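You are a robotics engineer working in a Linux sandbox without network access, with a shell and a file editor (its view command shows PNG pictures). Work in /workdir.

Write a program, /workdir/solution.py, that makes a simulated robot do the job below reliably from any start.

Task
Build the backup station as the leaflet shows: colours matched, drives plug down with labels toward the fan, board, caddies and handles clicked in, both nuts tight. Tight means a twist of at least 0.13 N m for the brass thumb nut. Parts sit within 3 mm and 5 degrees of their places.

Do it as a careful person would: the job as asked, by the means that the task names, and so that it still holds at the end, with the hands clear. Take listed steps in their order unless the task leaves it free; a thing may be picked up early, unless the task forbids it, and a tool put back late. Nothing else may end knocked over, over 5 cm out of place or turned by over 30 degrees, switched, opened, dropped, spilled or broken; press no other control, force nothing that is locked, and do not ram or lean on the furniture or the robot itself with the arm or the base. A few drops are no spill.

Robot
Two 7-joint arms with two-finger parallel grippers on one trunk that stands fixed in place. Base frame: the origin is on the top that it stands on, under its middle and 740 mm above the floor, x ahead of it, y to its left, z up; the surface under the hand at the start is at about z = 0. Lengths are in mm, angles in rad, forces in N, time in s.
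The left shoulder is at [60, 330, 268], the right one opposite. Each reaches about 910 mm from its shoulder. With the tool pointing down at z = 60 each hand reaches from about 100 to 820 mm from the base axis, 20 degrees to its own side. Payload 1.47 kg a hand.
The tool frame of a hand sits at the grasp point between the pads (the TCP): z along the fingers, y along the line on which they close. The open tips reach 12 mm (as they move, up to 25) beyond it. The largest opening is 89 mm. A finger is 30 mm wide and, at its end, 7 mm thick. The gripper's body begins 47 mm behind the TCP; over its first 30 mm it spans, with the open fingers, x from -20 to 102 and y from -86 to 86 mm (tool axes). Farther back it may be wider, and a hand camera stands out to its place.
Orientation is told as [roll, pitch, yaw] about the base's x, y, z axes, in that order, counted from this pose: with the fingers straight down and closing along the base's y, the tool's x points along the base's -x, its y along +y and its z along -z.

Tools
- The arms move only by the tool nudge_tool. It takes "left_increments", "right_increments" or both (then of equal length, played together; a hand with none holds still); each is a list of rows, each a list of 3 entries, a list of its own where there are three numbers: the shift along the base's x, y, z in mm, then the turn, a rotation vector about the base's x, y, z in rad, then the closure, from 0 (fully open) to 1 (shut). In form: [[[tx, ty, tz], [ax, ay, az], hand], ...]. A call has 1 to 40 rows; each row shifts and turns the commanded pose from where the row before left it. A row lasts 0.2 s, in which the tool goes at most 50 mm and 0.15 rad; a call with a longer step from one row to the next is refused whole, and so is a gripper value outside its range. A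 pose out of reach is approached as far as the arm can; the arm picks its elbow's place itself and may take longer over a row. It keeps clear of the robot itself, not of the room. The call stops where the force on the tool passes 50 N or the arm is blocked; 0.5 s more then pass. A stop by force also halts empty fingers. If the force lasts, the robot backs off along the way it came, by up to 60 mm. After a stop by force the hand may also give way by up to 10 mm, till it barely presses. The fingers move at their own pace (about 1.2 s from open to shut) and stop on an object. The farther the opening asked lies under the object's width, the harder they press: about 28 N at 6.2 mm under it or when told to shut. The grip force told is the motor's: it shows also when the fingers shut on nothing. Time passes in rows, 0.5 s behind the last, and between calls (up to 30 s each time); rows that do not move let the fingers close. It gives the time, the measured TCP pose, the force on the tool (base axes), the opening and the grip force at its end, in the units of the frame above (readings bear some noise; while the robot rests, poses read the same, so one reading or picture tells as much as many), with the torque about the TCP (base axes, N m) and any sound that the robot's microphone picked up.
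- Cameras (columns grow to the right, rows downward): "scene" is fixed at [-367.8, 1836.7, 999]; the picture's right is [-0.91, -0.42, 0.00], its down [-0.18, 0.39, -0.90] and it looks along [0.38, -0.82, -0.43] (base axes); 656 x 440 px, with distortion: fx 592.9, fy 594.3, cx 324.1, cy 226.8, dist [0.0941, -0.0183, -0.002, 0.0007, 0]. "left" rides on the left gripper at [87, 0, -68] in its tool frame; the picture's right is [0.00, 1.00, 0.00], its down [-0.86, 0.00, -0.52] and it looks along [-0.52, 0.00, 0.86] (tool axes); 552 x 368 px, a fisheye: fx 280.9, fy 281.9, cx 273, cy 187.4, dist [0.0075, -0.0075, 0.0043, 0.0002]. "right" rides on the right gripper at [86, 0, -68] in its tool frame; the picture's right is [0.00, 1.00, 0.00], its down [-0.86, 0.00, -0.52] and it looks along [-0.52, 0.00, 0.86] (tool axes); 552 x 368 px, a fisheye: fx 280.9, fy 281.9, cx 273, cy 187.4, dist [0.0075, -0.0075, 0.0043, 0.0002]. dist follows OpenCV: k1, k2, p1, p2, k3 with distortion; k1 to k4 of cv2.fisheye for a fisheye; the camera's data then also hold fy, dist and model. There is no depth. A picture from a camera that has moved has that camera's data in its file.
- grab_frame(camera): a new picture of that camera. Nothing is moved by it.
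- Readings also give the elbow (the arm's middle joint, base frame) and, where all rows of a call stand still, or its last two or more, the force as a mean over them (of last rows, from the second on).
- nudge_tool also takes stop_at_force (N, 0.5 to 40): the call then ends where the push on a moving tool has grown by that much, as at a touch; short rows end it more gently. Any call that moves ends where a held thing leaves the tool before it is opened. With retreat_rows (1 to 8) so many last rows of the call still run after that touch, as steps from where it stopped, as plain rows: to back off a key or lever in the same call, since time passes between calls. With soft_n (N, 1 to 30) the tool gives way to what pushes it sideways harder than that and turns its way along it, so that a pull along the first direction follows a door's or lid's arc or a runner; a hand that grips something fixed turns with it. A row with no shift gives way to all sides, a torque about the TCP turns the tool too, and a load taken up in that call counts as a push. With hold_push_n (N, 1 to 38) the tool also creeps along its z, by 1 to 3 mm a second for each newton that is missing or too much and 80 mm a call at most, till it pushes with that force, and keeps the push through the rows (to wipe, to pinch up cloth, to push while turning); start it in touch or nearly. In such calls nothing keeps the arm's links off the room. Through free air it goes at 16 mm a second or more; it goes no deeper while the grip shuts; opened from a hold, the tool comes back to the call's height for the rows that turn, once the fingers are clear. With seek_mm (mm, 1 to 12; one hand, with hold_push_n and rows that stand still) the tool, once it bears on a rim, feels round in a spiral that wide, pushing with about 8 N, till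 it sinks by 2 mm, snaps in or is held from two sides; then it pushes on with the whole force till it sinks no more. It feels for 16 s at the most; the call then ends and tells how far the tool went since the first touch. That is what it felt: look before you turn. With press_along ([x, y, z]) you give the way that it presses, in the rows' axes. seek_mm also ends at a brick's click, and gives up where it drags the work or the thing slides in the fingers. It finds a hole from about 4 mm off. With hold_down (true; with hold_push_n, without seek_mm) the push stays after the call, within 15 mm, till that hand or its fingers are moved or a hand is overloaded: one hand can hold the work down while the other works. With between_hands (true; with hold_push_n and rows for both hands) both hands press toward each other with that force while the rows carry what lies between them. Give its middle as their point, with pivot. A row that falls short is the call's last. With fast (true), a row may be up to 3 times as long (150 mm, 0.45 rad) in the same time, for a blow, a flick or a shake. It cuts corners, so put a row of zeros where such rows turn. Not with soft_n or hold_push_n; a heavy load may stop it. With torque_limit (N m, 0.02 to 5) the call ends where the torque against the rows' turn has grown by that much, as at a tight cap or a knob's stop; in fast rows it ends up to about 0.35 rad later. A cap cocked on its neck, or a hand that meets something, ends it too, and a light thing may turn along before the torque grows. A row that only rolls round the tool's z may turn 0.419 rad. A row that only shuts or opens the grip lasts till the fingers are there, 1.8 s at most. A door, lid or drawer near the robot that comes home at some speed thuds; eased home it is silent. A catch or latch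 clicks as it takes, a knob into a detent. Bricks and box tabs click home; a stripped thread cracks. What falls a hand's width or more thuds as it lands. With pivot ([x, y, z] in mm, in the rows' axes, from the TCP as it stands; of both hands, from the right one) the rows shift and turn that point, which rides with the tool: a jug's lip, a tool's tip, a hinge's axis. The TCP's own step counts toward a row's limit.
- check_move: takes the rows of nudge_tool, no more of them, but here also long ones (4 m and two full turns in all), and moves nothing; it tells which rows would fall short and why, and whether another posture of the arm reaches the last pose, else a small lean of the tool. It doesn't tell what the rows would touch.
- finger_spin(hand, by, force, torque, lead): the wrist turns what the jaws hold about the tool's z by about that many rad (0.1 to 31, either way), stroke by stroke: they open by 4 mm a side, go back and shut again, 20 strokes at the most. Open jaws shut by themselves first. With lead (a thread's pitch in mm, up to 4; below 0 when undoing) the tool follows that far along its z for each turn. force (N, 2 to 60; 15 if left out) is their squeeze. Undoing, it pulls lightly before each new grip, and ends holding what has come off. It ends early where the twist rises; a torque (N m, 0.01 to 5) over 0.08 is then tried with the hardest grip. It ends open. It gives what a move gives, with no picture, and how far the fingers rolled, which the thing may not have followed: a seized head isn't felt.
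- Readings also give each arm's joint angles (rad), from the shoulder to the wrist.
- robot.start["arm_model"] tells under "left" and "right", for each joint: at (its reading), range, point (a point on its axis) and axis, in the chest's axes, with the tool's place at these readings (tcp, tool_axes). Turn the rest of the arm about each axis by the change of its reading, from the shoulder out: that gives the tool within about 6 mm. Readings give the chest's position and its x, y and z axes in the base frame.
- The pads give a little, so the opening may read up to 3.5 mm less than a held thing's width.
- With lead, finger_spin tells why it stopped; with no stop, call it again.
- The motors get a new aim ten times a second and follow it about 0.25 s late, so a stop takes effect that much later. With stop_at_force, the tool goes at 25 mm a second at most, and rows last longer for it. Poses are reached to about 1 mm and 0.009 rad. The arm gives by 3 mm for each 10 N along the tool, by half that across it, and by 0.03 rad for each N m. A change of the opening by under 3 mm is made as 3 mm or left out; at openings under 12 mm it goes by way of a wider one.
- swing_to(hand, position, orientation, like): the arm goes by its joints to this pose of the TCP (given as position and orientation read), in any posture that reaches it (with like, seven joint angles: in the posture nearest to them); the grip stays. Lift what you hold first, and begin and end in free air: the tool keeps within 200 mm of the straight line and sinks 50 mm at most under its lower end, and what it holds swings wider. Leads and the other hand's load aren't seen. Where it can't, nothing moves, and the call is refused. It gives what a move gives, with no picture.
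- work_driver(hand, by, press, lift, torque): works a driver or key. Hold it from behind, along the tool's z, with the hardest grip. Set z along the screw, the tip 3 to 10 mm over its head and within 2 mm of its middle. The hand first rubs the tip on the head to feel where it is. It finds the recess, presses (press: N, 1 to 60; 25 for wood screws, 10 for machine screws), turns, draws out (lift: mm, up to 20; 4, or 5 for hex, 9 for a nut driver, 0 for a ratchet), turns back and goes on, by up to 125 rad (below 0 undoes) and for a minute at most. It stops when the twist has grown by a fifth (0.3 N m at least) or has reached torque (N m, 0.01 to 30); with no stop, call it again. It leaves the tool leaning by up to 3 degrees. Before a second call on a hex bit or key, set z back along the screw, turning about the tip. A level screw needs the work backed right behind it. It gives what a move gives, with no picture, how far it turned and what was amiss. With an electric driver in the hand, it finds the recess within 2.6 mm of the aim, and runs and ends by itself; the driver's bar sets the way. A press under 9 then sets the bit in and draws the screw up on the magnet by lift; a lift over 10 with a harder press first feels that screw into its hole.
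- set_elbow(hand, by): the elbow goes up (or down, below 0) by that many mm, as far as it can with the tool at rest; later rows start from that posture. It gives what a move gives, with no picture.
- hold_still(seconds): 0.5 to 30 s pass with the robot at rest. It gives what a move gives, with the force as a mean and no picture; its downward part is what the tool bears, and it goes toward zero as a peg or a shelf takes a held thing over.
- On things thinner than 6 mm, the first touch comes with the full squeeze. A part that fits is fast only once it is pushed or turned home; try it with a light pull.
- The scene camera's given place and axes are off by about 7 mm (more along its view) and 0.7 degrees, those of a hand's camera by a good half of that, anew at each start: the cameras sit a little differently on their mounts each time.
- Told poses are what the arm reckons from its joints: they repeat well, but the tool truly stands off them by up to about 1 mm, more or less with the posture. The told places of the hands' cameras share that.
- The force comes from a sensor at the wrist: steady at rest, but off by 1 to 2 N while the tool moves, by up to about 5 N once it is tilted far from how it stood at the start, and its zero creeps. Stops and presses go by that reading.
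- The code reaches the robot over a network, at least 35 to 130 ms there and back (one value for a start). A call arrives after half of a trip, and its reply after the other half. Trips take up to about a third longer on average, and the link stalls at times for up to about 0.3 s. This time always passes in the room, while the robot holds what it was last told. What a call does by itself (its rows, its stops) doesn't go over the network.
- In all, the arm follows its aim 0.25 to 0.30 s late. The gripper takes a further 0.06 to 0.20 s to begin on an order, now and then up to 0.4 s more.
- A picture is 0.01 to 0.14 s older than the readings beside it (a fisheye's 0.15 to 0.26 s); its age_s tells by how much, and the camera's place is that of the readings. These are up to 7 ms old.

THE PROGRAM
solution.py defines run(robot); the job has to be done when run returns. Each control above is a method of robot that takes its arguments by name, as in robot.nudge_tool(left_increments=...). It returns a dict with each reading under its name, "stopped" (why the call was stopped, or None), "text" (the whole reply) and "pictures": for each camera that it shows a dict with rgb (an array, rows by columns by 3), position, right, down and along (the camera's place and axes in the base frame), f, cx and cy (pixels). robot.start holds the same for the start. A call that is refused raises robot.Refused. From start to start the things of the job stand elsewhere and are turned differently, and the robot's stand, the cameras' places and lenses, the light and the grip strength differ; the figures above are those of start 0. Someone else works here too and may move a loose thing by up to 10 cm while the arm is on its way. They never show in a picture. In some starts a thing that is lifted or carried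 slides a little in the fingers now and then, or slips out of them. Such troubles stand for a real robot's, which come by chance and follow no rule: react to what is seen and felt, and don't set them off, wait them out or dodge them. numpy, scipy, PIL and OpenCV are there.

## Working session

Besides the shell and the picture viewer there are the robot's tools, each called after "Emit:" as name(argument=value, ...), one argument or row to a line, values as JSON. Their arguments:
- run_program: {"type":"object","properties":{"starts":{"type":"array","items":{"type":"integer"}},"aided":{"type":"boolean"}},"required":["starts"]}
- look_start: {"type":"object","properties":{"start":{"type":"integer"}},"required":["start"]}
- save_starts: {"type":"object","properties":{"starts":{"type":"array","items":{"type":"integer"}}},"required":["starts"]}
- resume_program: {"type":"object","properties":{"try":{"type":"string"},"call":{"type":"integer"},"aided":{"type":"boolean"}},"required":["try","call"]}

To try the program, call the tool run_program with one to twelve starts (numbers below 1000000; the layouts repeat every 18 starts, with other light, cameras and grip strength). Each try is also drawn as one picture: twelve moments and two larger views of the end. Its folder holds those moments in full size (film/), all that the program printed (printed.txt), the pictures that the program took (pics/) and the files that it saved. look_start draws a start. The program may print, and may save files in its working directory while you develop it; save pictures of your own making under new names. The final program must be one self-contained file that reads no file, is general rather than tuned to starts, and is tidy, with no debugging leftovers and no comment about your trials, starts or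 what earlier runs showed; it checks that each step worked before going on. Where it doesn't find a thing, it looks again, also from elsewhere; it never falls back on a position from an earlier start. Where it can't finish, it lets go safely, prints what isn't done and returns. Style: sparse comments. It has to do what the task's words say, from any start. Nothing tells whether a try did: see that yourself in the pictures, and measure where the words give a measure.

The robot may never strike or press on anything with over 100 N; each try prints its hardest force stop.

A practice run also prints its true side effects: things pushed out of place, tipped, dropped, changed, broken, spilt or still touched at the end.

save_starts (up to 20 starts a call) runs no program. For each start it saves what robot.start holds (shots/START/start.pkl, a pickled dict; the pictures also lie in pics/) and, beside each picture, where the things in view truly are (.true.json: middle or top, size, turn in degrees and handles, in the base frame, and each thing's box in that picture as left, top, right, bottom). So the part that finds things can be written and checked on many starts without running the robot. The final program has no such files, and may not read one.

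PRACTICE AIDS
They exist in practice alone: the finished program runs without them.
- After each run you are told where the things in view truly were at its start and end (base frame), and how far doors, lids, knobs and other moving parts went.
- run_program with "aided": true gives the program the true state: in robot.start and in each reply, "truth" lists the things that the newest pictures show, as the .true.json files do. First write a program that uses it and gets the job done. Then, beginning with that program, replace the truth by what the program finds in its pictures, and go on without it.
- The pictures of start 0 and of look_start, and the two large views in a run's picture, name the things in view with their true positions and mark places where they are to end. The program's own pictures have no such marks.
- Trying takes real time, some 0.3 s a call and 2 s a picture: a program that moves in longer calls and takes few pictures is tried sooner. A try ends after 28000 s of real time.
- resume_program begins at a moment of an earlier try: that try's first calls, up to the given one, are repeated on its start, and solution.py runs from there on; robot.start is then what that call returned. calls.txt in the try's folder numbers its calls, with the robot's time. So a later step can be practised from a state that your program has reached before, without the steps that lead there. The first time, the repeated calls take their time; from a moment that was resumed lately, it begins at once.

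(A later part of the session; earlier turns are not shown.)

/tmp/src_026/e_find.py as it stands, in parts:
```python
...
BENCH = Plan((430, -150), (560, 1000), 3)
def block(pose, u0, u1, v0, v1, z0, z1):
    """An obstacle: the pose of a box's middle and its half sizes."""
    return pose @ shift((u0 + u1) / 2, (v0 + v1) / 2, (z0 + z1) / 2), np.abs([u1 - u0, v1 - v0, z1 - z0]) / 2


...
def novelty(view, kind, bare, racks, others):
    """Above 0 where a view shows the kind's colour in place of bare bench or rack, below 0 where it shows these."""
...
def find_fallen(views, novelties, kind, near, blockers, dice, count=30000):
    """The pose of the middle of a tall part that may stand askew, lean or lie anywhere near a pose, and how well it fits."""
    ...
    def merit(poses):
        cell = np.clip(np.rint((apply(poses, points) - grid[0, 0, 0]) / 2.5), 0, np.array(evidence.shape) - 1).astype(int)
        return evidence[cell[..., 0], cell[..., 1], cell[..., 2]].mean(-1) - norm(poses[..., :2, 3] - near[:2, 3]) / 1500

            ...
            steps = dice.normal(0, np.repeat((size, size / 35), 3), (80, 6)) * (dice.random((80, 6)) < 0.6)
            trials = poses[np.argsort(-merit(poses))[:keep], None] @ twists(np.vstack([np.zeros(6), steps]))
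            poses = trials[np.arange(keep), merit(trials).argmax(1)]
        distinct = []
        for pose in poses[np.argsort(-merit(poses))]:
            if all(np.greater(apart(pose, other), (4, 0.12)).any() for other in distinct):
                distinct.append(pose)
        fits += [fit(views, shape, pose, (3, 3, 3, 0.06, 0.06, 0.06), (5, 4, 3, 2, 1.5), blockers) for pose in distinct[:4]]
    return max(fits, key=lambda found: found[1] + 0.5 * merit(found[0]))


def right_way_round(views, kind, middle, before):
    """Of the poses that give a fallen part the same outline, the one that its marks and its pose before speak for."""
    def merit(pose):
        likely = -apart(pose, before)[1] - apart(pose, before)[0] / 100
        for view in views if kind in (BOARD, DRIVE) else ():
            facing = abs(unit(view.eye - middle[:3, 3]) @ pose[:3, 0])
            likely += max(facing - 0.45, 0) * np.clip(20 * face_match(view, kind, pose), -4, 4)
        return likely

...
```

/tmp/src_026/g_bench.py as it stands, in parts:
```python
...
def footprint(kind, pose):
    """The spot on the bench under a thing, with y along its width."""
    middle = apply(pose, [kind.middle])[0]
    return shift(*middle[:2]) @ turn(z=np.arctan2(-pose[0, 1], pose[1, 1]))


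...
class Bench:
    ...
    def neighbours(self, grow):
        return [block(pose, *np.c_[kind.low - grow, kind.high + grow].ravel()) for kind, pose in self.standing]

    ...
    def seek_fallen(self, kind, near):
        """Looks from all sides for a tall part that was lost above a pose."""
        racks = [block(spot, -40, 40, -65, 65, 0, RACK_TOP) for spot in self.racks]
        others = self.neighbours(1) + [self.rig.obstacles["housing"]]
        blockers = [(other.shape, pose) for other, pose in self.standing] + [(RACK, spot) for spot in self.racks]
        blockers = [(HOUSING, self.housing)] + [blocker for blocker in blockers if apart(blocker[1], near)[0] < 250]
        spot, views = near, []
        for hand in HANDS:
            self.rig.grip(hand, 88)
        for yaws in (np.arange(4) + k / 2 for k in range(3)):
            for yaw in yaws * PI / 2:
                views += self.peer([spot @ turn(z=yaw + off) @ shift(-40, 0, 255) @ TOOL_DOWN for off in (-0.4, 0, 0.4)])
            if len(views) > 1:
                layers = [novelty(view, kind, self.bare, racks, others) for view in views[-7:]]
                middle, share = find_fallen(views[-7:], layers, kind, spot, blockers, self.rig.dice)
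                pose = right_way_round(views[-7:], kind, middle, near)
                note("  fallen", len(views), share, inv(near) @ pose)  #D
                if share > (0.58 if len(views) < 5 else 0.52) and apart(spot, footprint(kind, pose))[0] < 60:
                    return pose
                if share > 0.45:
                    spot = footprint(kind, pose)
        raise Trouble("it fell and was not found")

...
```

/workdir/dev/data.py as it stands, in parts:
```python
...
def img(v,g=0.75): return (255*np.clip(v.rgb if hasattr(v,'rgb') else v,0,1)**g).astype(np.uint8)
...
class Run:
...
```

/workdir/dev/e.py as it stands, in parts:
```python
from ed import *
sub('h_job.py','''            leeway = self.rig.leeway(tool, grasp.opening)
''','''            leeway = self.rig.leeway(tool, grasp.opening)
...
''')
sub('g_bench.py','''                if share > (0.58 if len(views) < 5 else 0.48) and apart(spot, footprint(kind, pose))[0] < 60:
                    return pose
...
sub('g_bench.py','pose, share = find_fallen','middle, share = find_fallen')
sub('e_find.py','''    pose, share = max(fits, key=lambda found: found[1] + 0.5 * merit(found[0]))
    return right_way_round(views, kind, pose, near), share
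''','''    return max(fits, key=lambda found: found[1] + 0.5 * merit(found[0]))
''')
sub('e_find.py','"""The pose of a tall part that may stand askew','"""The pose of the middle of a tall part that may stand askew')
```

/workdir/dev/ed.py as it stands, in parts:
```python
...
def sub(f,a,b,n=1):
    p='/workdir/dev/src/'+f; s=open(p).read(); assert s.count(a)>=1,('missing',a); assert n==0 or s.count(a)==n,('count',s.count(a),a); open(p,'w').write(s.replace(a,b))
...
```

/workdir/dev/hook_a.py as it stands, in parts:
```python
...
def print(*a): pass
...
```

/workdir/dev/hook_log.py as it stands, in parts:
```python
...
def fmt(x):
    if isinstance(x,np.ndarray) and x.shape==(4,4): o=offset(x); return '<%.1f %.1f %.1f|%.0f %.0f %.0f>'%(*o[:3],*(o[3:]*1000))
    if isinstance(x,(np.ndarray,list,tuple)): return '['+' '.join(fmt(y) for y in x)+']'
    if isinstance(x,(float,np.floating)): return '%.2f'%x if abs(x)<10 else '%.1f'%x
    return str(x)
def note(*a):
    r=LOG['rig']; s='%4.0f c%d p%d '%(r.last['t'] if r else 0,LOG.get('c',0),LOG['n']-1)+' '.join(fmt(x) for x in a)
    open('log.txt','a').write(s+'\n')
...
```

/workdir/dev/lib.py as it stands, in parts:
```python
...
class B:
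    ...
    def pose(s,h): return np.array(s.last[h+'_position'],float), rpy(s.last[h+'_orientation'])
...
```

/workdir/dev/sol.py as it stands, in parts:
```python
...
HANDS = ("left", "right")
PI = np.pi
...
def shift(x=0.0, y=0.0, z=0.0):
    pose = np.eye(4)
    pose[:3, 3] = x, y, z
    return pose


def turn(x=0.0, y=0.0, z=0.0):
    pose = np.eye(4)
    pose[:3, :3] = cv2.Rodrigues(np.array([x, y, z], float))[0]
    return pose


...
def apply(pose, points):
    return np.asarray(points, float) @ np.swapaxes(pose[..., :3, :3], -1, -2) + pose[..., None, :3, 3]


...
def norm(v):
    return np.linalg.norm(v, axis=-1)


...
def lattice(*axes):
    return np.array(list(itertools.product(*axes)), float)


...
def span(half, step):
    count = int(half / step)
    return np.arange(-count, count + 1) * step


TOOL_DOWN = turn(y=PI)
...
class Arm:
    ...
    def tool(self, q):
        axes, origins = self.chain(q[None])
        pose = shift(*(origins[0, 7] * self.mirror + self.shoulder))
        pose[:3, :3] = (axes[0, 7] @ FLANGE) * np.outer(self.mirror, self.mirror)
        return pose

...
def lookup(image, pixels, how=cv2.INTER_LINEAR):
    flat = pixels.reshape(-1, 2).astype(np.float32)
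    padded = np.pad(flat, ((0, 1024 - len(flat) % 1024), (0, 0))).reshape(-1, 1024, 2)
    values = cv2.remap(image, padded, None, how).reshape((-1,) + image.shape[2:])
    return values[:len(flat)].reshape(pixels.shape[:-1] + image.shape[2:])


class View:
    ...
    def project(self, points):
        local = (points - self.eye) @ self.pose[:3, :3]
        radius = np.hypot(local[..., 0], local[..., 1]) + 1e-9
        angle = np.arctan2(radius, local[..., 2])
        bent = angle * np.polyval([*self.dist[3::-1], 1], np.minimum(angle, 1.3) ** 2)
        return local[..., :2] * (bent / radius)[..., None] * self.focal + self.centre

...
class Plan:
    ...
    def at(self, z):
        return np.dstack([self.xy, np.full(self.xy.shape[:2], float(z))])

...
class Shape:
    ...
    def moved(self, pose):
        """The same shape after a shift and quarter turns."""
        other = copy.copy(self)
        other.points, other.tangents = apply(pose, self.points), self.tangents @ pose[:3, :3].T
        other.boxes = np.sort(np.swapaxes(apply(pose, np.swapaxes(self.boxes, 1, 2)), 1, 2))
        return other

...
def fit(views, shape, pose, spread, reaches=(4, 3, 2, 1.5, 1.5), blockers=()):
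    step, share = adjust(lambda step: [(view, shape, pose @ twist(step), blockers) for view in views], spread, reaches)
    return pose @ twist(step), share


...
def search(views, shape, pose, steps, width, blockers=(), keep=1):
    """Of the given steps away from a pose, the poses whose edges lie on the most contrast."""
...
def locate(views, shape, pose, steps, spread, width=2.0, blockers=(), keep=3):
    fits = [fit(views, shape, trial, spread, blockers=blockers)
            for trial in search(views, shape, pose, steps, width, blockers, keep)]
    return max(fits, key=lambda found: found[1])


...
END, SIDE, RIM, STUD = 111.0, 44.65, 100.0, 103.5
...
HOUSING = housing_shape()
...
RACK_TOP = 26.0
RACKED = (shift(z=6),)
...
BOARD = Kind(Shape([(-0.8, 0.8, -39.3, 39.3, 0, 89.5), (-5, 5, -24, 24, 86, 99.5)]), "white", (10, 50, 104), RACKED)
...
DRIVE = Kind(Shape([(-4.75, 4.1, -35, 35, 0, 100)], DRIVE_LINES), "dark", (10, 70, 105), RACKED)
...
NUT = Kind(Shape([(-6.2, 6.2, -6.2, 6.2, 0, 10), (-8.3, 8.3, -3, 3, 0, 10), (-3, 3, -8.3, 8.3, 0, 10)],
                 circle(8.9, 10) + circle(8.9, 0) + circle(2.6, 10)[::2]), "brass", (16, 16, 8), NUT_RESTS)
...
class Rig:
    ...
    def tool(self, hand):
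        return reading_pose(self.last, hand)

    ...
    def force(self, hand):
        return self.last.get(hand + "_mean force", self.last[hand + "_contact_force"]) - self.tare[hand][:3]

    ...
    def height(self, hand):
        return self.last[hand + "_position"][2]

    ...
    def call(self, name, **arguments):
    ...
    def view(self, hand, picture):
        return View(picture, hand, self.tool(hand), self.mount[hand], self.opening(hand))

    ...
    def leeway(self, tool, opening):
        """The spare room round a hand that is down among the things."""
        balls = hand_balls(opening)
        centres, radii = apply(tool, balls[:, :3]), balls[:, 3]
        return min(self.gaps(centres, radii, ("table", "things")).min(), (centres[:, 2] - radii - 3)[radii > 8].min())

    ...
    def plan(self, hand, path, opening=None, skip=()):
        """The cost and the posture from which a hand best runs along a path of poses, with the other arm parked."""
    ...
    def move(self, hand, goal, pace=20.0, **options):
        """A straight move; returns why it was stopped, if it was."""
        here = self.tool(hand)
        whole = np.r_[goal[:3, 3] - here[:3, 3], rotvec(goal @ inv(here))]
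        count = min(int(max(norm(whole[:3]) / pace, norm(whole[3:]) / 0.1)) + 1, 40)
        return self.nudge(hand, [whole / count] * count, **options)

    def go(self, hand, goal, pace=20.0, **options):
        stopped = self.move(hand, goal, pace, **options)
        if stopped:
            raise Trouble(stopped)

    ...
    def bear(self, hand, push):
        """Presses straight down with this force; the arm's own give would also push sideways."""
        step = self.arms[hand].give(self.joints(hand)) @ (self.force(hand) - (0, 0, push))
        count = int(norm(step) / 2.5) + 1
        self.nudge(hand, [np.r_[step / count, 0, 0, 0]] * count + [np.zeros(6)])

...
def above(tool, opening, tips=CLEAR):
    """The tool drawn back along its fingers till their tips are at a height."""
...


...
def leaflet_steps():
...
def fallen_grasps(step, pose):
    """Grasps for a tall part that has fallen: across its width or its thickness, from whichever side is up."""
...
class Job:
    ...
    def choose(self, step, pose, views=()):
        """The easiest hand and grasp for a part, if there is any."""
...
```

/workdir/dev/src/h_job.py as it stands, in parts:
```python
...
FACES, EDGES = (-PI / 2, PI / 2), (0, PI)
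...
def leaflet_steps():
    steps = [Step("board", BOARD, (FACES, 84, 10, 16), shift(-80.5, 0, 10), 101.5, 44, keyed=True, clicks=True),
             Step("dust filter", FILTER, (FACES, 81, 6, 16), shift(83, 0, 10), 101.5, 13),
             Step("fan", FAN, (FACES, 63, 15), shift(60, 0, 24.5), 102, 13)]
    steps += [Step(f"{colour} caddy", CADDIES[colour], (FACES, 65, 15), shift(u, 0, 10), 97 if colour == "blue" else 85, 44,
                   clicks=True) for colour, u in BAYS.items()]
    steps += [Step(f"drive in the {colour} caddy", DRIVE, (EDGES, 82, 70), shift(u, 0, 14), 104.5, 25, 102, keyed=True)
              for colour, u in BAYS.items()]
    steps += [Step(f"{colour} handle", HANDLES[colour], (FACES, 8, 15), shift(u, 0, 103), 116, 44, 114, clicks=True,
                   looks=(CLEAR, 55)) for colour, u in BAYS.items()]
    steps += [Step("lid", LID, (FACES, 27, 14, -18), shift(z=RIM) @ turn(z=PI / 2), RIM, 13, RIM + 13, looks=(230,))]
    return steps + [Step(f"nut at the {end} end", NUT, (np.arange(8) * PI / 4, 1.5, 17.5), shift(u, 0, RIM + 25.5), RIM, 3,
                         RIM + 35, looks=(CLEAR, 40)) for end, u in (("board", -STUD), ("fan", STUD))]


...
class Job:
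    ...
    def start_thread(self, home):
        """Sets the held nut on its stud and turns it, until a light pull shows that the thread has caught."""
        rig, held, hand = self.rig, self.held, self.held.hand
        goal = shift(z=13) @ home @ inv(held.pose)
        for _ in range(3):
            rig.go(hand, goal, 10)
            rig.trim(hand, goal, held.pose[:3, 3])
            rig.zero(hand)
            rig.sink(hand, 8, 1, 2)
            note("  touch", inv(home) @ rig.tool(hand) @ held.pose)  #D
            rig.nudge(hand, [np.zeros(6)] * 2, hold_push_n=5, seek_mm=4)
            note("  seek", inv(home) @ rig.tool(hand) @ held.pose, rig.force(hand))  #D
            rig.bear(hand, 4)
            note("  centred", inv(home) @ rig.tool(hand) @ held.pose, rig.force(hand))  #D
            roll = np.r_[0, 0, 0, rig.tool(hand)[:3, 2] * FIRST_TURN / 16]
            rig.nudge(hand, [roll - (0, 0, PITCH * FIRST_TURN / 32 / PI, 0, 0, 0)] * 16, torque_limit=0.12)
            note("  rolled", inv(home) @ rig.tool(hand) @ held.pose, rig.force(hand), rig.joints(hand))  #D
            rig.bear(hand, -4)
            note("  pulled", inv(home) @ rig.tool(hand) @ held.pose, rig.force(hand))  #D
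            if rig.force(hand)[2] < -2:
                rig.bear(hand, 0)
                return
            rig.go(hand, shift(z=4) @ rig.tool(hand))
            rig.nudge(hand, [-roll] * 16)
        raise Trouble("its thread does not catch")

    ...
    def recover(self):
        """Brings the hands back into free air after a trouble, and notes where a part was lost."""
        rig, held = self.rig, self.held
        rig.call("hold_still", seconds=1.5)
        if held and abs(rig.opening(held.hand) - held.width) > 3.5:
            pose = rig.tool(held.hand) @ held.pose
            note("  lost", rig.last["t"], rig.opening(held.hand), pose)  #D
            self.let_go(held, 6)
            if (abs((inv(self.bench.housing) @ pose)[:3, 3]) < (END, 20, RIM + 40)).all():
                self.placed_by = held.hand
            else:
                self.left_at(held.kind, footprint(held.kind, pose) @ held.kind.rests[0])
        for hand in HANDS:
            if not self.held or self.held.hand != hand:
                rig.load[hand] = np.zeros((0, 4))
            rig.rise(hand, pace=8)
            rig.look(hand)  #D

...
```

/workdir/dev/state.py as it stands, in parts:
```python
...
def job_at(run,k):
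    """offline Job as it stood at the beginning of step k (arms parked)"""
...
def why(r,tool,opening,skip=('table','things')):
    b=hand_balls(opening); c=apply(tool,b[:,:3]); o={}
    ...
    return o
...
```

```bash
cd /workdir/dev; cat > e1.py <<'E'
from ed import *
sub('h_job.py','''            rig.bear(hand, 4)
            note("  centred"''','''            rig.call("hold_still", seconds=0.5)
            rig.bear(hand, 4)
            note("  centred"''')
sub('h_job.py','''            rig.bear(hand, -4)
''','''            before = rig.height(hand)
            rig.bear(hand, -4)
''')
sub('h_job.py','''            if rig.force(hand)[2] < -2:
                rig.bear(hand, 0)
                return
            rig.go(hand, shift(z=4) @ rig.tool(hand))
''','''            if rig.height(hand) < before + 0.7 or rig.move(hand, shift(z=6) @ rig.tool(hand), 0.6, stop_at_force=3):
                rig.bear(hand, 0)
                return
''')
sub('h_job.py','(END, 20, RIM + 40)','(END + 5, 20, RIM + (60 if held.kind is NUT else 40))')
E
./py e1.py; awk '/== drive in the blue/,0' ../runs/026_start134/log.txt | grep -v "other posture" | cut -c1-230 | head -50; cat drops.py | head -20
```

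```text
 558 c356 p52 == drive in the blue caddy 
 558 c356 p52   candidates [[0.46 [483.6 324.6]] [0.36 [478.5 287.6]] [0.36 [474.7 249.6]] [0.33 [472.0 209.1]] [0.25 [513.0 289.6]]]
 558 c356 p52   choice 0.98 [left True 0.00]
 566 c362 p54   front [-0.07 -0.06]
 566 c362 p54   choice 0.87 [left True 0.00]
 573 c366 p55   close left - 0.89 0.87 <482.1 324.3 5.7|-1 -1 -1675>
 580 c372 p55   trim 0 <0.1 -0.6 0.1|7 1 4>
 582 c373 p55   taken 581.8 70.1 <-0.1 0.0 0.1|0 -1 0>
 594 c380 p56   in hand 0.90 <-0.5 0.0 13.6|-7 1 -1>
 596 c381 p56     ! nudge_tool {'stopped': ' the held thing left the tool'}
 596 c381 p56   TROUBLE stopped in row 5 (left hand): the held thing left the tool; the commanded pose is now the measured one
 598 c382 p56   lost 597.6 0.00 <407.9 -38.8 146.7|-2 -1 -1591>
 621 c401 p62   fallen 4 0.32 <-196.5 205.0 51.2|-1893 -8 1276>
 643 c413 p66   fallen 8 0.34 <-28.9 -91.9 13.1|-110 -1574 -84>
 663 c425 p70   fallen 12 0.52 <177.8 195.8 52.7|-1925 107 -183>
 663 c425 p70   TROUBLE it fell and was not found
 689 c444 p76   fallen 4 0.50 <50.3 -237.2 2.9|-221 656 1336>
 714 c459 p80   fallen 8 0.59 <35.6 -214.3 1.8|1520 -1097 1746>
 714 c459 p80   choice inf None
 714 c459 p80   TROUBLE it fell where the hands cannot get at it
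 749 c481 p86   fallen 4 0.41 <36.8 -110.2 42.5|582 -1506 -794>
 770 c493 p90   fallen 8 0.36 <38.6 -109.8 43.3|595 -1515 -783>
 792 c505 p94   fallen 12 0.29 <57.3 -180.3 64.2|1901 1371 -742>
 792 c505 p94   TROUBLE it fell and was not found
 819 c524 p100   fallen 4 0.41 <-0.1 -104.5 43.1|608 -1521 -767>
 840 c536 p104   fallen 8 0.32 <43.5 -107.4 47.0|637 -1548 -737>
 862 c548 p108   fallen 12 0.35 <9.4 -105.5 43.5|612 -1522 -770>
 862 c548 p108   TROUBLE it fell and was not found
 889 c567 p114   fallen 4 0.40 <-28.6 -91.8 13.9|-107 -1578 -86>
 910 c579 p118   fallen 8 0.37 <-28.3 -91.6 14.2|-111 -1574 -82>
 932 c591 p122   fallen 12 0.37 <33.0 -108.2 43.8|603 -1523 -769>
 932 c591 p122   TROUBLE it fell and was not found
 959 c610 p128   fallen 4 0.40 <17.0 -106.6 43.3|584 -1506 -791>
 980 c622 p132   fallen 8 0.34 <8.1 -105.3 43.5|591 -1507 -788>
1002 c634 p136   fallen 12 0.39 <-28.3 -91.5 14.7|-102 -1577 -89>
1002 c634 p136 FAILED 
    save_state(job,k); job.persist(job.install,s)
                       ~~~~~~~~~~~^^^^^^^^^^^^^^^
  File "solution.py", line 1923, in persist
    action(step)
    ~~~~~~^^^^^^
  File "solution.py", line 1878, in install
    self.fetch(step)
    ~~~~~~~~~~^^^^^^
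  File "solution.py", line 1627, in fetch
    (hand, grasp), pose = self.approach_fallen(step) if fallen else self.approach(step)
                          ~~~~~~~~~~~~~~~~~~~~^^^^^^
  File "solution.py", line 1599, in approach_fallen
    pose = self.bench.seek_fallen(step.kind, self.fell_at)
  File "solution.py", line 1303, in seek_fallen
from state import *
def drops(pre='022'):
    """(run, step k, drop pose xyz, yaw, [view numbers], truth)"""
    out=[]
    for d in sorted(glob.glob('../runs/%s*'%pre)):
        for l in open(d+'/log.txt'):
            m=re.search(r' p(\d+) +drop (\d+) <(.*)\|(.*)>',l)
            if m: cur=[d[8:],int(m[2]),twist(np.r_[list(map(float,m[3].split())),np.array(list(map(float,m[4].split())))/1e3]),int(m[1])+1]
            m=re.search(r' p(\d+) +truth (.*)',l)
            if m: cur[3]=list(range(cur[3],int(m[1])+1)); out.append(cur+[m[2]])
    return out
def crop(v,p,r=45,size=180):
    c=v.project(np.array(p,float)).astype(int); im=np.pad(img(v,0.65),((150,150),(150,150),(0,0))); c=np.clip(c,0,(552,368))+150
    return cv2.resize(im[c[1]-r:c[1]+r,c[0]-r:c[0]+r],(size,size),interpolation=cv2.INTER_CUBIC)
```

```bash
cd /workdir/dev; cat > t3.py <<'E'
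import re,glob
for d in sorted(glob.glob('/workdir/runs/02[056]_*')+glob.glob('/workdir/runs/019_*')):
    out=[];s=[];cur=None;t0=0
    def flush():
        if s and (any('LOST' in x for x in s) or max(abs(float(x.split(':')[1])) for x in s)>2.5): out.append(cur+' '+' '.join(s))
    for l in open(d+'/log.txt'):
        if ' == ' in l: flush(); s=[]; cur=l.split('== ')[1].strip().replace('in the ','').replace(' caddy','C').replace(' handle','H')[:11]
        if ' taken ' in l: t0=float(l.split()[0])
        m=re.search(r' in hand \S+ <(\S+) (\S+) (\S+)\|',l)
        if m: s.append('%d:%s'%(float(l.split()[0])-t0,m[3]))
        if 'TROUBLE' in l and 'left the tool' in l: s.append('LOST%d:0'%(float(l.split()[0])-t0))
    flush(); print(d[-3:],' ; '.join(out)[:420])
E
./py t3.py;  awk '/== drive in the green/,/== drive in the yellow/' ../runs/026_start141/log.txt | grep -v "other posture" | cut -c1-200 | head -24
```

```text
t36 board 8:3.4 11:3.4 ; nut at the  LOST2:0 7:0.1 14:0.1 22:0.2
t37 
t56 
t57 
t58 drive blueC 8:4.4 11:4.5
t61 drive yello 8:5.7 11:5.9 ; lid LOST1:0 15:0.3 20:0.2 ; nut at the  LOST5:0 LOST1:0
t65 
t71 
t75 
t76 drive blueC 7:0.2 10:2.2 198:2.5 200:2.7 391:2.5 394:2.1 586:1.9 589:1.9 786:1.6 788:1.3 979:1.3 981:1.4
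t77 board LOST3:0
t78 blueC 10:2.8 13:2.8
t80 board 7:5.4 10:5.4 ; fan 12:3.4 16:3.4 ; greenC 7:5.4 10:5.6 ; nut at the  LOST2:0 10:0.1 13:0.1
t82 
t84 drive yello 7:1.0 9:7.2 ; nut at the  LOST1:0 9:0.1 11:0.2
t85 board 7:5.5 10:5.4 ; dust filter 7:3.7 11:3.9 ; yellowC 8:3.4 11:3.6 ; drive yello 8:0.7 11:5.6
t86 fan LOST1:0 7:0.2 10:0.2 ; blueC 8:4.0 11:4.2
t87 drive yello 10:3.9 13:4.0
108 
110 
111 board 9:7.4 13:7.0 15:7.0
112 
113 drive green 7:3.8 12:4.0 14:4.0 ; nut at the  LOST1:0 11:-0.0 13:0.0 15:0.0
115 
117 
118 
120 
122 
124 
125 
126 
127 dust filter 8:4.6 12:4.6 15:4.6 ; drive green 10:10.6 14:11.0 16:10.2
129 
132 
134 dust filter 8:3.5 12:3.6 14:3.6 ; blueC 7:0.0 11:5.1 13:5.0 ; drive blueC 12:13.6 LOST14:0
135 greenC 7:4.3 10:4.3 14:4.3 ; redC 6:3.2 10:3.2 13:3.3 ; lid 5:2.7 9:2.8 11:2.8 ; nut at the  LOST22:0 11:0.1 13:0.1 15:0.1
136 drive blueC 7:4.7 11:4.8 13:4.6 ; drive green 10:5.7 14:6.7 17:6.7
137 redH 11:4.6 14:4.3 17:4.4
139 greenH 6:3.0 10:2.9 12:2.8 ; nut at the  8:0.0 10:0.1 12:0.1 84:3.5 87:3.5 89:4.0
141 dust filter 8:0.3 12:0.3 14:3.0 ; drive green LOST2:0 6:0.5 10:0.6 12:0.7
143 
154 
 599 c396 p61 == drive in the green caddy 
 599 c396 p61   candidates [[0.43 [473.2 255.4]] [0.39 [444.9 144.1]] [0.33 [464.1 217.3]] [0.24 [337.8 -495.5]]]
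 599 c396 p61   choice 0.74 [left True 0.00]
 609 c402 p63   front [-0.09 -0.13]
 609 c402 p63   choice 0.84 [left True 0.00]
 616 c406 p64   close left - 0.64 0.66 <444.6 143.2 5.7|-1 -1 -1822>
 622 c412 p64   trim 0 <0.8 -0.2 0.1|-4 3 4>
 624 c413 p64   taken 624.1 69.7 <-0.7 0.0 0.1|0 -3 0>
 626 c414 p64     ! nudge_tool {'stopped': ' the held thing left the tool'}
 626 c414 p64   TROUBLE stopped in row 5 (left hand): the held thing left the tool; the commanded pose is now the measured one
 628 c415 p64   lost 627.8 0.00 <444.5 142.7 31.1|4 -7 -1826>
 652 c435 p70   fallen 4 0.70 <-1.1 0.3 -1.2|0 9 -11>
 652 c435 p70   choice 0.90 [left True 0.00]
 668 c445 p71   trim 0 <0.1 -0.5 0.1|2 1 -1>
 670 c446 p71   taken 669.6 70.0 <-0.2 0.0 0.1|0 -1 0>
 676 c451 p72   in hand 0.86 <-1.2 0.0 0.5|-1 -7 -8>
 680 c454 p73   in hand 0.85 <-1.3 0.0 0.6|-1 -7 -8>
 680 c454 p73   housing 0.91 <-0.5 -0.1 0.0|-0 0 -0>
 682 c457 p74   in hand 0.83 <-1.4 0.0 0.7|-1 -6 -8>
 682 c457 p74   housing 0.89 <0.4 -0.0 -0.1|0 0 0>
 686 c461 p74   trim 0 <0.1 0.0 0.3|1 -3 3>
 690 c462 p74   fed <0.1 0.1 76.0|-1 -3 -3>
 693 c463 p74   down <0.4 0.2 7.9|-1 -3 -3> [-0.30 -0.50 0.10]
 704 c470 p74   touch -0.36
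```

```bash
cd /workdir/dev; cat > t1.py <<'E'
from state import *
R=Run('026_start134')
cv2.imwrite('/tmp/a.png',np.vstack([np.hstack([img(R[k]) for k in ks]) for ks in ((59,60),(77,79))])[...,::-1])
for k in range(59,81): print(k,R.raw[k][0],fmt(R.raw[k][2]@TOOL_DOWN),R[k].project(np.array([150,-93,5.])).round(), lookup(R[k].free,R[k].project(np.array([[150,-93,5.]]))))
E
./py t1.py
```

```text
59 left <408.6 1.8 261.1|2 2 -1592> [ 98. 181.] [1.]
60 left <370.6 -52.4 261.3|-2 -0 380> [315. -84.] [0.]
61 left <391.4 -74.5 260.5|1 -2 1150> [450.  23.] [1.]
62 left <444.7 -54.6 260.8|4 -1 2721> [366. 260.] [1.]
63 left <394.0 -0.7 260.7|-3 -2 -1206> [ 78. 115.] [1.]
64 left <391.9 -74.7 261.6|5 1 1171> [450.  27.] [1.]
65 left <422.6 -75.0 261.2|7 1 1936> [451. 167.] [1.]
66 left <445.4 -23.9 261.2|3 1 -2778> [249. 282.] [1.]
67 left <370.9 -52.9 260.7|-3 -1 382> [316. -84.] [0.]
68 left <391.6 -75.1 260.9|-2 3 1147> [450.  24.] [1.]
69 left <444.2 -54.6 261.2|-2 3 2717> [366. 260.] [1.]
70 left <424.6 -1.7 261.3|5 -3 -1990> [137. 233.] [0.]
71 left <424.6 -1.7 261.3|5 -3 -1990> [137. 233.] [0.]
72 right <290.6 -363.0 359.8|-6 0 3140> [130. 176.] [1.]
73 left <424.6 -1.7 261.3|5 -3 -1990> [137. 233.] [0.]
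74 left <370.6 -52.4 261.1|-0 2 382> [315. -84.] [0.]
75 left <392.0 -74.6 260.7|1 3 1150> [450.  24.] [1.]
76 left <444.2 -54.6 260.9|3 2 2723> [365. 260.] [1.]
77 left <159.6 -119.2 254.8|-1 2 515> [297. 109.] [1.]
78 left <226.2 -124.5 255.1|2 -3 2484> [290. 167.] [1.]
79 left <234.1 -95.3 254.7|-3 3 -3030> [263. 170.] [1.]
80 left <175.0 -64.6 254.9|1 -3 -1053> [240. 114.] [1.]
```

View /tmp/a.png

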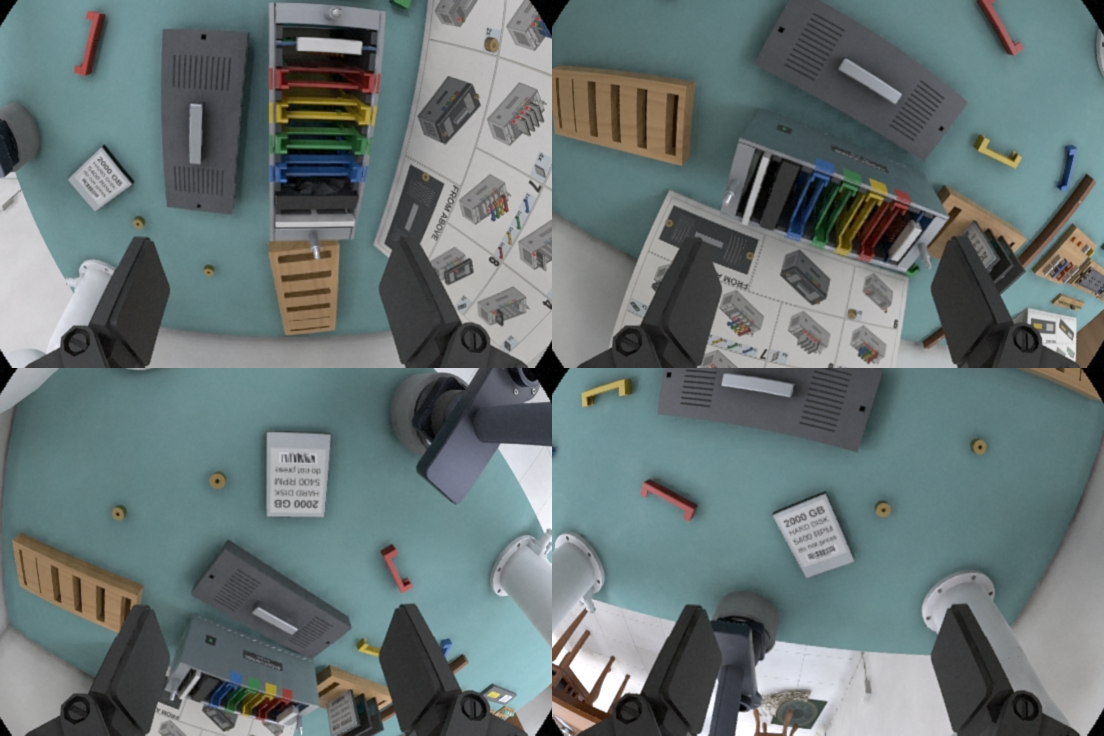

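```bash
cd /workdir/dev; ./mk hook_log.py hook_a.py; cat > t1.py <<'E'
from state import *
job=job_at('026_start134',7); r=job.rig; b=job.bench; S=leaflet_steps(); st=S[7]
near=shift(407.9,-38.8)@turn(z=-1.591)@RACKED[0]; P=near@shift(35.6,-214.3,1.8)@turn(1.520,-1.097,1.746); print(fmt(P),apply(P,[DRIVE.middle]),P[:3,:3].round(2))
R=Run('026_start134'); vs=[R[k] for k in range(77,81)]
M=shift(150,-93,4.75)@turn(z=0.5)@turn(y=-PI/2)
M,s=fit(vs,DRIVE.shape.moved(shift(*-DRIVE.middle)),M,(3,3,3,.06,.06,.06),(7,5,4,3,2,1.5)); Q=M@shift(*-DRIVE.middle); print(s,fmt(Q),Q[:3,:3].round(2))
job.fell_at=near
for X in (P,Q):
    G=fallen_grasps(st,X); print(len(G)); job.choose(st,X)
for g in G[::6]:
    T=Q@g.pose; print(fmt(T@TOOL_DOWN),g.direct,round(r.leeway(T,g.opening),1),why(r,T,g.opening),[round(r.plan(h,[above(T,g.opening),T],g.opening,['table'])[0],1) for h in HANDS])
E
./py t1.py
```

```text
<192.9 -70.1 7.8|237 -1565 571> [[149.39 -94.65   8.31]] [[-0.09 -0.48 -0.87]
 [ 0.19  0.85 -0.49]
 [ 0.98 -0.21  0.02]]
0.8264603 <192.0 -68.4 0.0|364 -1566 435> [[-0.04 -0.48 -0.87]
 [ 0.03  0.87 -0.49]
 [ 1.   -0.05 -0.02]]
0
  choice inf None
0
  choice inf None
```

```bash
cd /workdir/dev; grep -n "lost\|fallen\|== " ../runs/023_start95/log.txt | tail -26 | cut -c1-140 | head -12; cat hook_slip.py; ls *.py | tr '\n' ' '
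```

```text
216: 877 c611 p103   fallen 4 0.75 <0.8 1.3 9.1|200 -27 -1>
232: 935 c650 p108 == drive in the yellow caddy 
252:1002 c695 p115 == drive in the red caddy 
262:1033 c716 p118   lost 1033.4 0.00 <512.1 224.6 108.1|-32 41 1396>
263:1052 c735 p124   fallen 4 0.29 <-281.8 166.5 48.6|-240 1163 -391>
264:1073 c747 p128   fallen 8 0.60 <63.8 98.4 -4.7|-1057 1308 1113>
265:1093 c759 p132   fallen 12 0.39 <-90.5 -83.4 29.2|953 -1367 -789>
267:1116 c778 p138   fallen 4 0.29 <-90.1 -102.3 47.8|1516 102 222>
268:1135 c790 p142   fallen 8 0.46 <81.9 197.2 -4.6|1009 -1231 1030>
269:1156 c802 p146   fallen 12 0.57 <80.7 197.0 -3.8|1083 -1275 1054>
272:1197 c828 p153   fallen 4 0.54 <80.9 197.5 -5.5|1015 -1225 1092>
273:1216 c840 p157   fallen 8 0.38 <-180.6 -135.3 5.1|2279 241 2084>
# practice only: lets go of parts just after the lift, to exercise the recovery
_fetch=Job.fetch; DROPPED=set()
def fetch(self,step):
    _fetch(self,step); r=self.rig; h=self.held.hand; g=np.random.default_rng(int(r.last['t']*100))
    if step.name not in DROPPED and re.search(DROP,step.name):
        DROPPED.add(step.name)
        r.go(h,shift(z=-g.uniform(0,90))@r.tool(h)@turn(y=g.normal(0,0.03))); r.grip(h,r.opening(h)+6); r.grip(h,0)
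        raise Trouble('practice drop')
Job.fetch=fetch
DROP='board$|filter|^fan|green caddy|red caddy|yellow handle|lid|nut'
cand.py closes.py data.py drops.py e.py e1.py ed.py f1.py f2.py f3.py f4.py fake.py feas.py h1.py h2.py h3.py hook_a.py hook_b.py hook_c.py hook_drop.py hook_log.py hook_show.py hook_slip.py hook_survey.py hook_x.py ih.py lib.py mfit.py pfit.py s1.py sol.py state.py t.py t1.py t2.py t3.py top.py 
```

```bash
cd /workdir/dev; cat > t1.py <<'E'
from state import *
R=Run('023_start95')
cv2.imwrite('/tmp/a.png',np.vstack([np.hstack([img(R[k]) for k in ks]) for ks in ((122,123),(144,151))])[...,::-1])
E
./py t1.py; grep -h "lost\|fallen\|taken\|hands cannot" ../runs/023_start{92,99,100,105,106,95}/log.txt | grep -B1 -A1 "fallen" | grep -v '^--' | cut -c1-80 | awk '{$1="";$2=""; print}' | head -120 | sed 's/taken.*/taken/' | tr '\n' ';' | cut -c1-5000
```

```text
  p20 lost 136.6 0.00 <363.7 -434.8 104.6|13 -16 -1731>;  p26 fallen 4 0.56 <-15.0 267.1 18.7|1088 1503 -934>;  p28 fallen 6 0.49 <9.4 185.2 6.7|-1490 1150 1370>;  p29 taken;  p18 lost 118.3 0.00 <433.1 -366.3 120.6|40 -29 -1263>;  p24 fallen 4 0.67 <113.3 -76.9 3.1|1590 954 -1558>;  p26 fallen 6 0.66 <113.4 -77.1 2.5|1588 948 -1559>;  p26 TROUBLE it fell where the hands cannot get at it;  p32 fallen 4 0.66 <113.4 -77.2 2.2|1582 946 -1561>;  p34 fallen 6 0.64 <113.4 -77.2 2.1|1581 947 -1563>;  p34 TROUBLE it fell where the hands cannot get at it;  p40 fallen 4 0.65 <113.4 -76.5 3.3|1588 953 -1561>;  p42 fallen 6 0.63 <113.4 -76.8 2.8|1585 949 -1562>;  p42 TROUBLE it fell where the hands cannot get at it;  p48 fallen 4 0.62 <113.2 -76.7 3.0|1586 951 -1564>;  p50 fallen 6 0.62 <113.3 -76.8 2.8|1586 949 -1563>;  p50 TROUBLE it fell where the hands cannot get at it;  p56 fallen 4 0.64 <113.6 -76.7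 3.2|1588 952 -1558>;  p58 fallen 6 0.64 <113.5 -77.0 2.7|1587 948 -1557>;  p58 TROUBLE it fell where the hands cannot get at it;  p64 fallen 4 0.64 <113.3 -76.7 3.4|1584 956 -1567>;  p66 fallen 6 0.63 <113.3 -76.8 3.2|1584 953 -1565>;  pose = self.approach_fallen(step) if fallen else self.approac;  line 1560, in approach_fallen;  fell where the hands cannot get at it");  p36 lost 266.3 0.00 <410.8 -365.5 67.5|10 -4 -1670>;  p42 fallen 4 0.62 <4.8 -6.7 37.8|507 372 -57>;  p43 taken;  p48 fallen 3 0.68 <0.8 -0.3 -5.9|-6 -1528 -8>;  p49 taken;  p55 fallen 4 0.62 <50.3 -2.6 -5.4|-7 -1528 -8>;  p56 taken;  p58 lost 490.7 0.00 <240.6 -310.3 155.4|-1208 -1216 -1210>;  p64 fallen 4 0.59 <60.9 -20.9 -5.8|-26 -1530 -4>;  p65 taken;  p71 fallen 4 0.60 <49.8 -0.7 -5.2|1 -1535 -0>;  p72 taken;  p78 fallen 4 0.60 <49.8 -0.3 -4.9|9 -1535 -5>;  p79 taken;  p85 fallen 4 0.64 <49.3 -1.1 -5.3|10 -1531 -11>;  p86 taken;  p88 TROUBLE it cannot be taken;  p94 fallen 4 0.60 <49.4 1.2 -5.7|28 -1532 2>;  p95 taken;  p101 fallen 4 0.58 <49.6 0.3 -5.6|3 -1532 0>;  p102 taken;  p108 fallen 4 0.64 <50.0 0.3 -5.7|-11 -1529 20>;  p115 fallen 4 0.63 <50.8 6.7 -6.0|-10 -1529 25>;  p116 taken;  p124 lost 1148.5 0.00 <409.6 -407.0 113.4|-24 -17 1469>;  p129 fallen 3 0.82 <71.0 51.4 23.4|-1313 -1455 -956>;  p133 fallen 7 0.80 <71.0 51.5 23.3|-1312 -1457 -958>;  p134 taken;  p141 lost 1313.0 0.00 <492.7 187.5 45.4|-0 -3 1466>;  p147 fallen 4 0.66 <-0.5 -0.8 -0.0|13 13 -12>;  p148 taken;  p148 lost 1369.1 0.00 <491.5 188.0 104.0|20 34 1454>;  p154 fallen 4 0.74 <-0.5 -0.3 8.7|147 -8 7>;  p155 taken;  p165 lost 1539.2 0.00 <432.0 -192.0 115.8|-29 -29 1473>;  p171 fallen 4 0.66 <-107.7 127.2 1.1|-23 1567 18>;  p175 fallen 8 0.60 <-108.0 128.4 -0.2|-17 1569 23>;  p176 taken;  p189 lost 1782.2 0.00 <424.1 -236.3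 90.2|-0 -0 1473>;  p195 fallen 4 0.61 <0.5 2.4 5.0|124 -5 -6>;  p196 taken;  p221 lost 2022.0 0.00 <499.5 227.6 132.4|-32 -28 -1687>;  p227 fallen 4 0.62 <0.5 -2.3 14.9|-14 -387 22>;  p228 taken;  p20 lost 127.7 0.00 <337.6 -477.6 145.5|45 -43 -1668>;  p25 fallen 3 0.69 <-4.8 -2.5 -1.2|6 82 6>;  p26 taken;  p31 lost 228.4 0.00 <326.3 -514.0 106.1|15 21 1478>;  p36 fallen 3 0.82 <-0.1 -2.1 4.6|-117 5 -4>;  p37 taken;  p42 lost 337.6 0.00 <435.8 99.9 68.3|-26 -18 1326>;  p48 fallen 4 0.72 <0.4 -2.5 9.8|-263 -7 -7>;  p49 taken;  p59 lost 498.2 0.00 <345.3 -300.4 95.1|10 12 1473>;  p65 fallen 4 0.77 <-0.2 4.6 9.9|276 4 2>;  p66 taken;  p76 lost 664.0 0.00 <341.6 -345.8 120.4|2 12 1480>;  p82 fallen 4 0.68 <0.4 -1.1 -0.4|-3 -4 -0>;  p83 taken;  p97 lost 843.2 0.00 <444.3 142.7 89.0|-10 -2 -1826>;  p103 fallen 4 0.72 <-1.0 -1.8 -1.3|-8 10 -5>;  p104 taken;  p134 lost 1071.0 0.00 <454.2 179.8 139.8|-2 6 1325>;  p140 fallen 4 0.71 <0.5 0.2 -1.4|-3 -2 -8>;  p141 taken;  p141 lost 1111.7 0.00 <454.7 179.8 29.4|-7 -6 1319>;  p147 fallen 4 0.73 <0.2 0.5 -1.4|-8 5 -2>;  p148 taken;  p148 lost 1158.5 0.00 <452.8 176.9 95.2|-28 20 1316>;  p154 fallen 4 0.48 <0.9 0.6 8.4|8 277 -2>;  p158 fallen 8 0.65 <1.1 0.1 13.9|-4 296 -1>;  p159 taken;  p18 lost 119.4 0.00 <339.7 -439.7 142.9|29 -41 -1769>;  p23 fallen 3 0.76 <146.7 -154.8 0.0|2220 71 -2176>;  p25 fallen 5 0.68 <146.6 -154.6 0.2|2218 68 -2180>;  p26 taken;  p36 fallen 4 0.67 <-49.8 -0.6 0.9|-3 1594 3>;  p37 taken;  p44 lost 344.2 0.00 <328.3 -473.1 115.0|1 -2 1370>;  p49 fallen 3 0.86 <0.7 -119.6 -7.9|-9 -3 16>;  p51 fallen 5 0.84 <0.8 -119.0 -8.1|-3 -3 13>;  p52 taken;  p57 lost 463.9 0.00 <409.1 121.6 81.3|-20 -19 1353>;  p63 fallen 4 0.80 <-0.1 -4.6 8.4|-268 1 -3>;  p64 taken;  p74 lost 641.5 0.00 <366.1 -263.5 74.0|15 20 1380>;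  p80 fallen 4 0.70 <-0.1 6.2 8.7|284 -0 -10>;  p81 taken;  p91 lost 818.5 0.00 <358.2 -307.5 140.1|25 21 1375>;  p97 fallen 4 0.70 <-0.8 27.7 13.0|403 0 4>;  p98 taken;  p112 lost 1010.1 0.00 <432.6 243.0 139.6|18 -22 1355>;  p118 fallen 4 0.68 <1.0 -2.5 14.6|-12 -402 22>;  p119 taken;  p18 lost 123.6 0.00 <425.5 -437.8 89.2|35 -46 -1720>;
```

View /tmp/a.png

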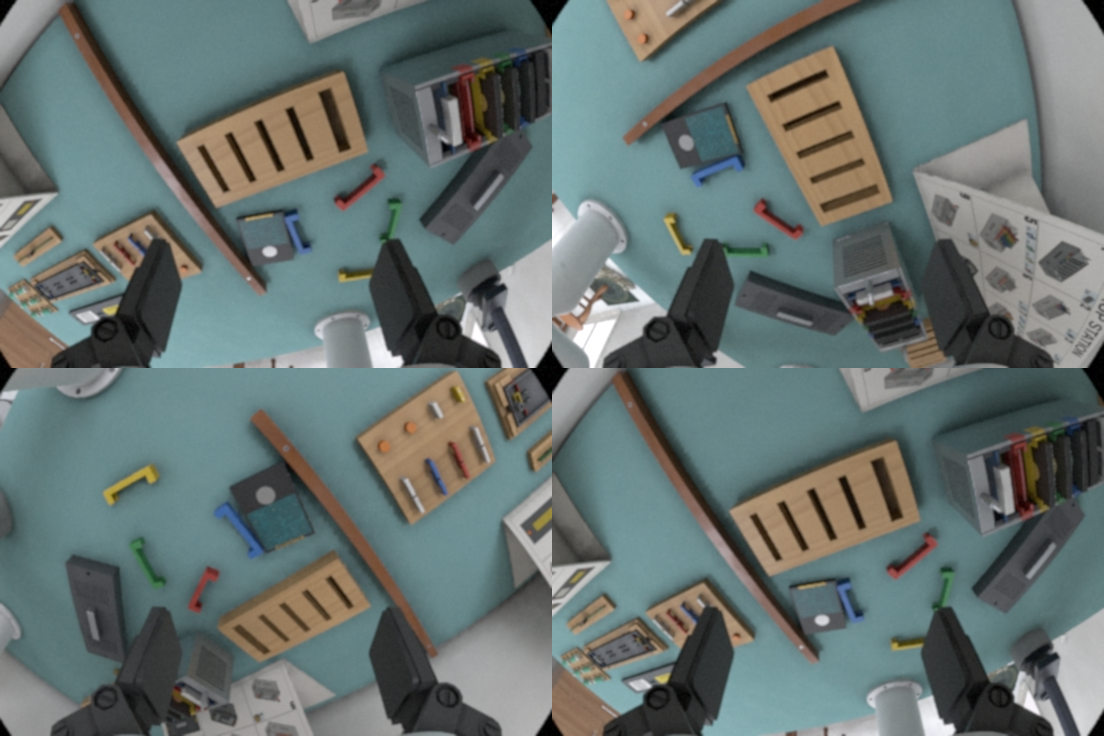

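```bash
cd /workdir/dev; cat > e1.py <<'E'
from ed import *
sub('e_find.py','''    return max(fits, key=lambda found: found[1] + 0.5 * merit(found[0]))
''','''    pose, share = max(fits, key=lambda found: found[1] + 0.5 * merit(found[0]))
    if abs(pose[2, 0]) > 0.95 and pose[2, 3] < kind.high[0] + 8:
        flat = shift(*pose[:2, 3], kind.high[0]) @ turn(z=np.arctan2(-pose[0, 1], pose[1, 1])) @ turn(y=-np.sign(pose[2, 0]) * PI / 2)
        steps = lattice([0], span(6, 1), span(6, 1), span(0.1, 0.025), [0], [0])
        level = locate(views, shape, flat, steps, (0.1, 3, 3, 0.05, 0.001 + 0.05 * (kind is BOARD), 0.001), blockers=blockers)
        if level[1] > share - 0.08:
            return level
    return pose, share


def most_changed(views, novelties, tried):
    """The spot on the bench that looks most like a fallen part, apart from those tried before."""
    pixels = [view.project(BENCH.at(5)) for view in views]
    seen = sum(lookup(view.free, at) for view, at in zip(views, pixels))
    evidence = cv2.blur(np.maximum(sum(map(lookup, novelties, pixels)), 0) / np.maximum(seen, 2), (15, 15))
    for spot in tried:
        evidence[norm(BENCH.xy - spot[:2, 3]) < 80] *= 0.5
    return shift(*BENCH.xy.reshape(-1, 2)[np.argmax(evidence * (norm(BENCH.xy - tried[0][:2, 3]) < 420))])
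''')
sub('g_bench.py','''        spot, views = near, []
''','''        spot, views, tried = near, [], []
''')
sub('g_bench.py','for k in range(3)):\n            for yaw in yaws','for k in range(4)):\n            for yaw in yaws')
sub('g_bench.py','''                if share > 0.45:
                    spot = footprint(kind, pose)
''','''                tried.append(spot)
                spot = footprint(kind, pose) if share > 0.45 else most_changed(views[-7:], layers, tried)
''')
sub('h_job.py','(FACES, 84, 10, 16)','(FACES, 82, 10, 16)')
sub('h_job.py','(FACES, 81, 6, 16)','(FACES, 77, 6, 16)')
sub('h_job.py','(FACES, 63, 15)','(FACES, 61, 15)')
sub('h_job.py','(FACES, 65, 15)','(FACES, 61, 15)')
sub('h_job.py','(EDGES, 82, 70)','(EDGES, 76, 70)')
E
./py e1.py; ./mk hook_log.py hook_a.py; cat > t1.py <<'E'
from state import *
for run,k,near,rounds in (('026_start134',7,shift(407.9,-38.8)@turn(z=-1.591),[(59,63),(74,81)]),('023_start95',10,shift(512,224)@turn(z=1.4),[(121,125),(140,147)])):
    job=job_at(run,k); r=job.rig; b=job.bench; st=leaflet_steps()[k]; R=Run(run); near=near@RACKED[0]; job.fell_at=near
    racks = [block(spot, -40, 40, -65, 65, 0, RACK_TOP) for spot in b.racks]; others = b.neighbours(1) + [r.obstacles["housing"]]
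    for n,(a,c) in enumerate(rounds):
        vs=[R[i] for i in range(a,c)]; L=[novelty(v,DRIVE,b.bare,racks,others) for v in vs]
        if n==0: spot=most_changed(vs,L,[near]); print(fmt(spot))
        else:
            M,s=find_fallen(vs,L,DRIVE,spot,[(HOUSING,b.housing)],r.dice); P=right_way_round(vs,DRIVE,M,near); print(s,fmt(M),P[:3].round(2)); c=job.choose(st,P)
            if c: print(fmt(P@c[1].pose@TOOL_DOWN))
E
./py t1.py
```

```text
<169.0 -81.0 0.0|0 0 0>
0.37818092 <159.4 -85.8 43.9|-2325 1383 727> [[  -0.4     0.88   -0.25  172.01]
 [   0.71    0.47    0.53 -111.84]
 [   0.58    0.03   -0.81   84.69]]
  choice 8.32 [left True 7.00]
<173.5 -114.9 88.9|110 -105 2058>
<355.0 348.0 0.0|0 0 0>
0.5007768 <379.6 322.2 3.9|282 1552 -282> [[  0.    -0.35   0.94 332.8 ]
 [  0.    -0.94  -0.35 339.74]
 [  1.     0.     0.     4.23]]
  choice 10.7 [left True 9.33]
<391.8 317.6 19.7|-0 -0 -359>
```

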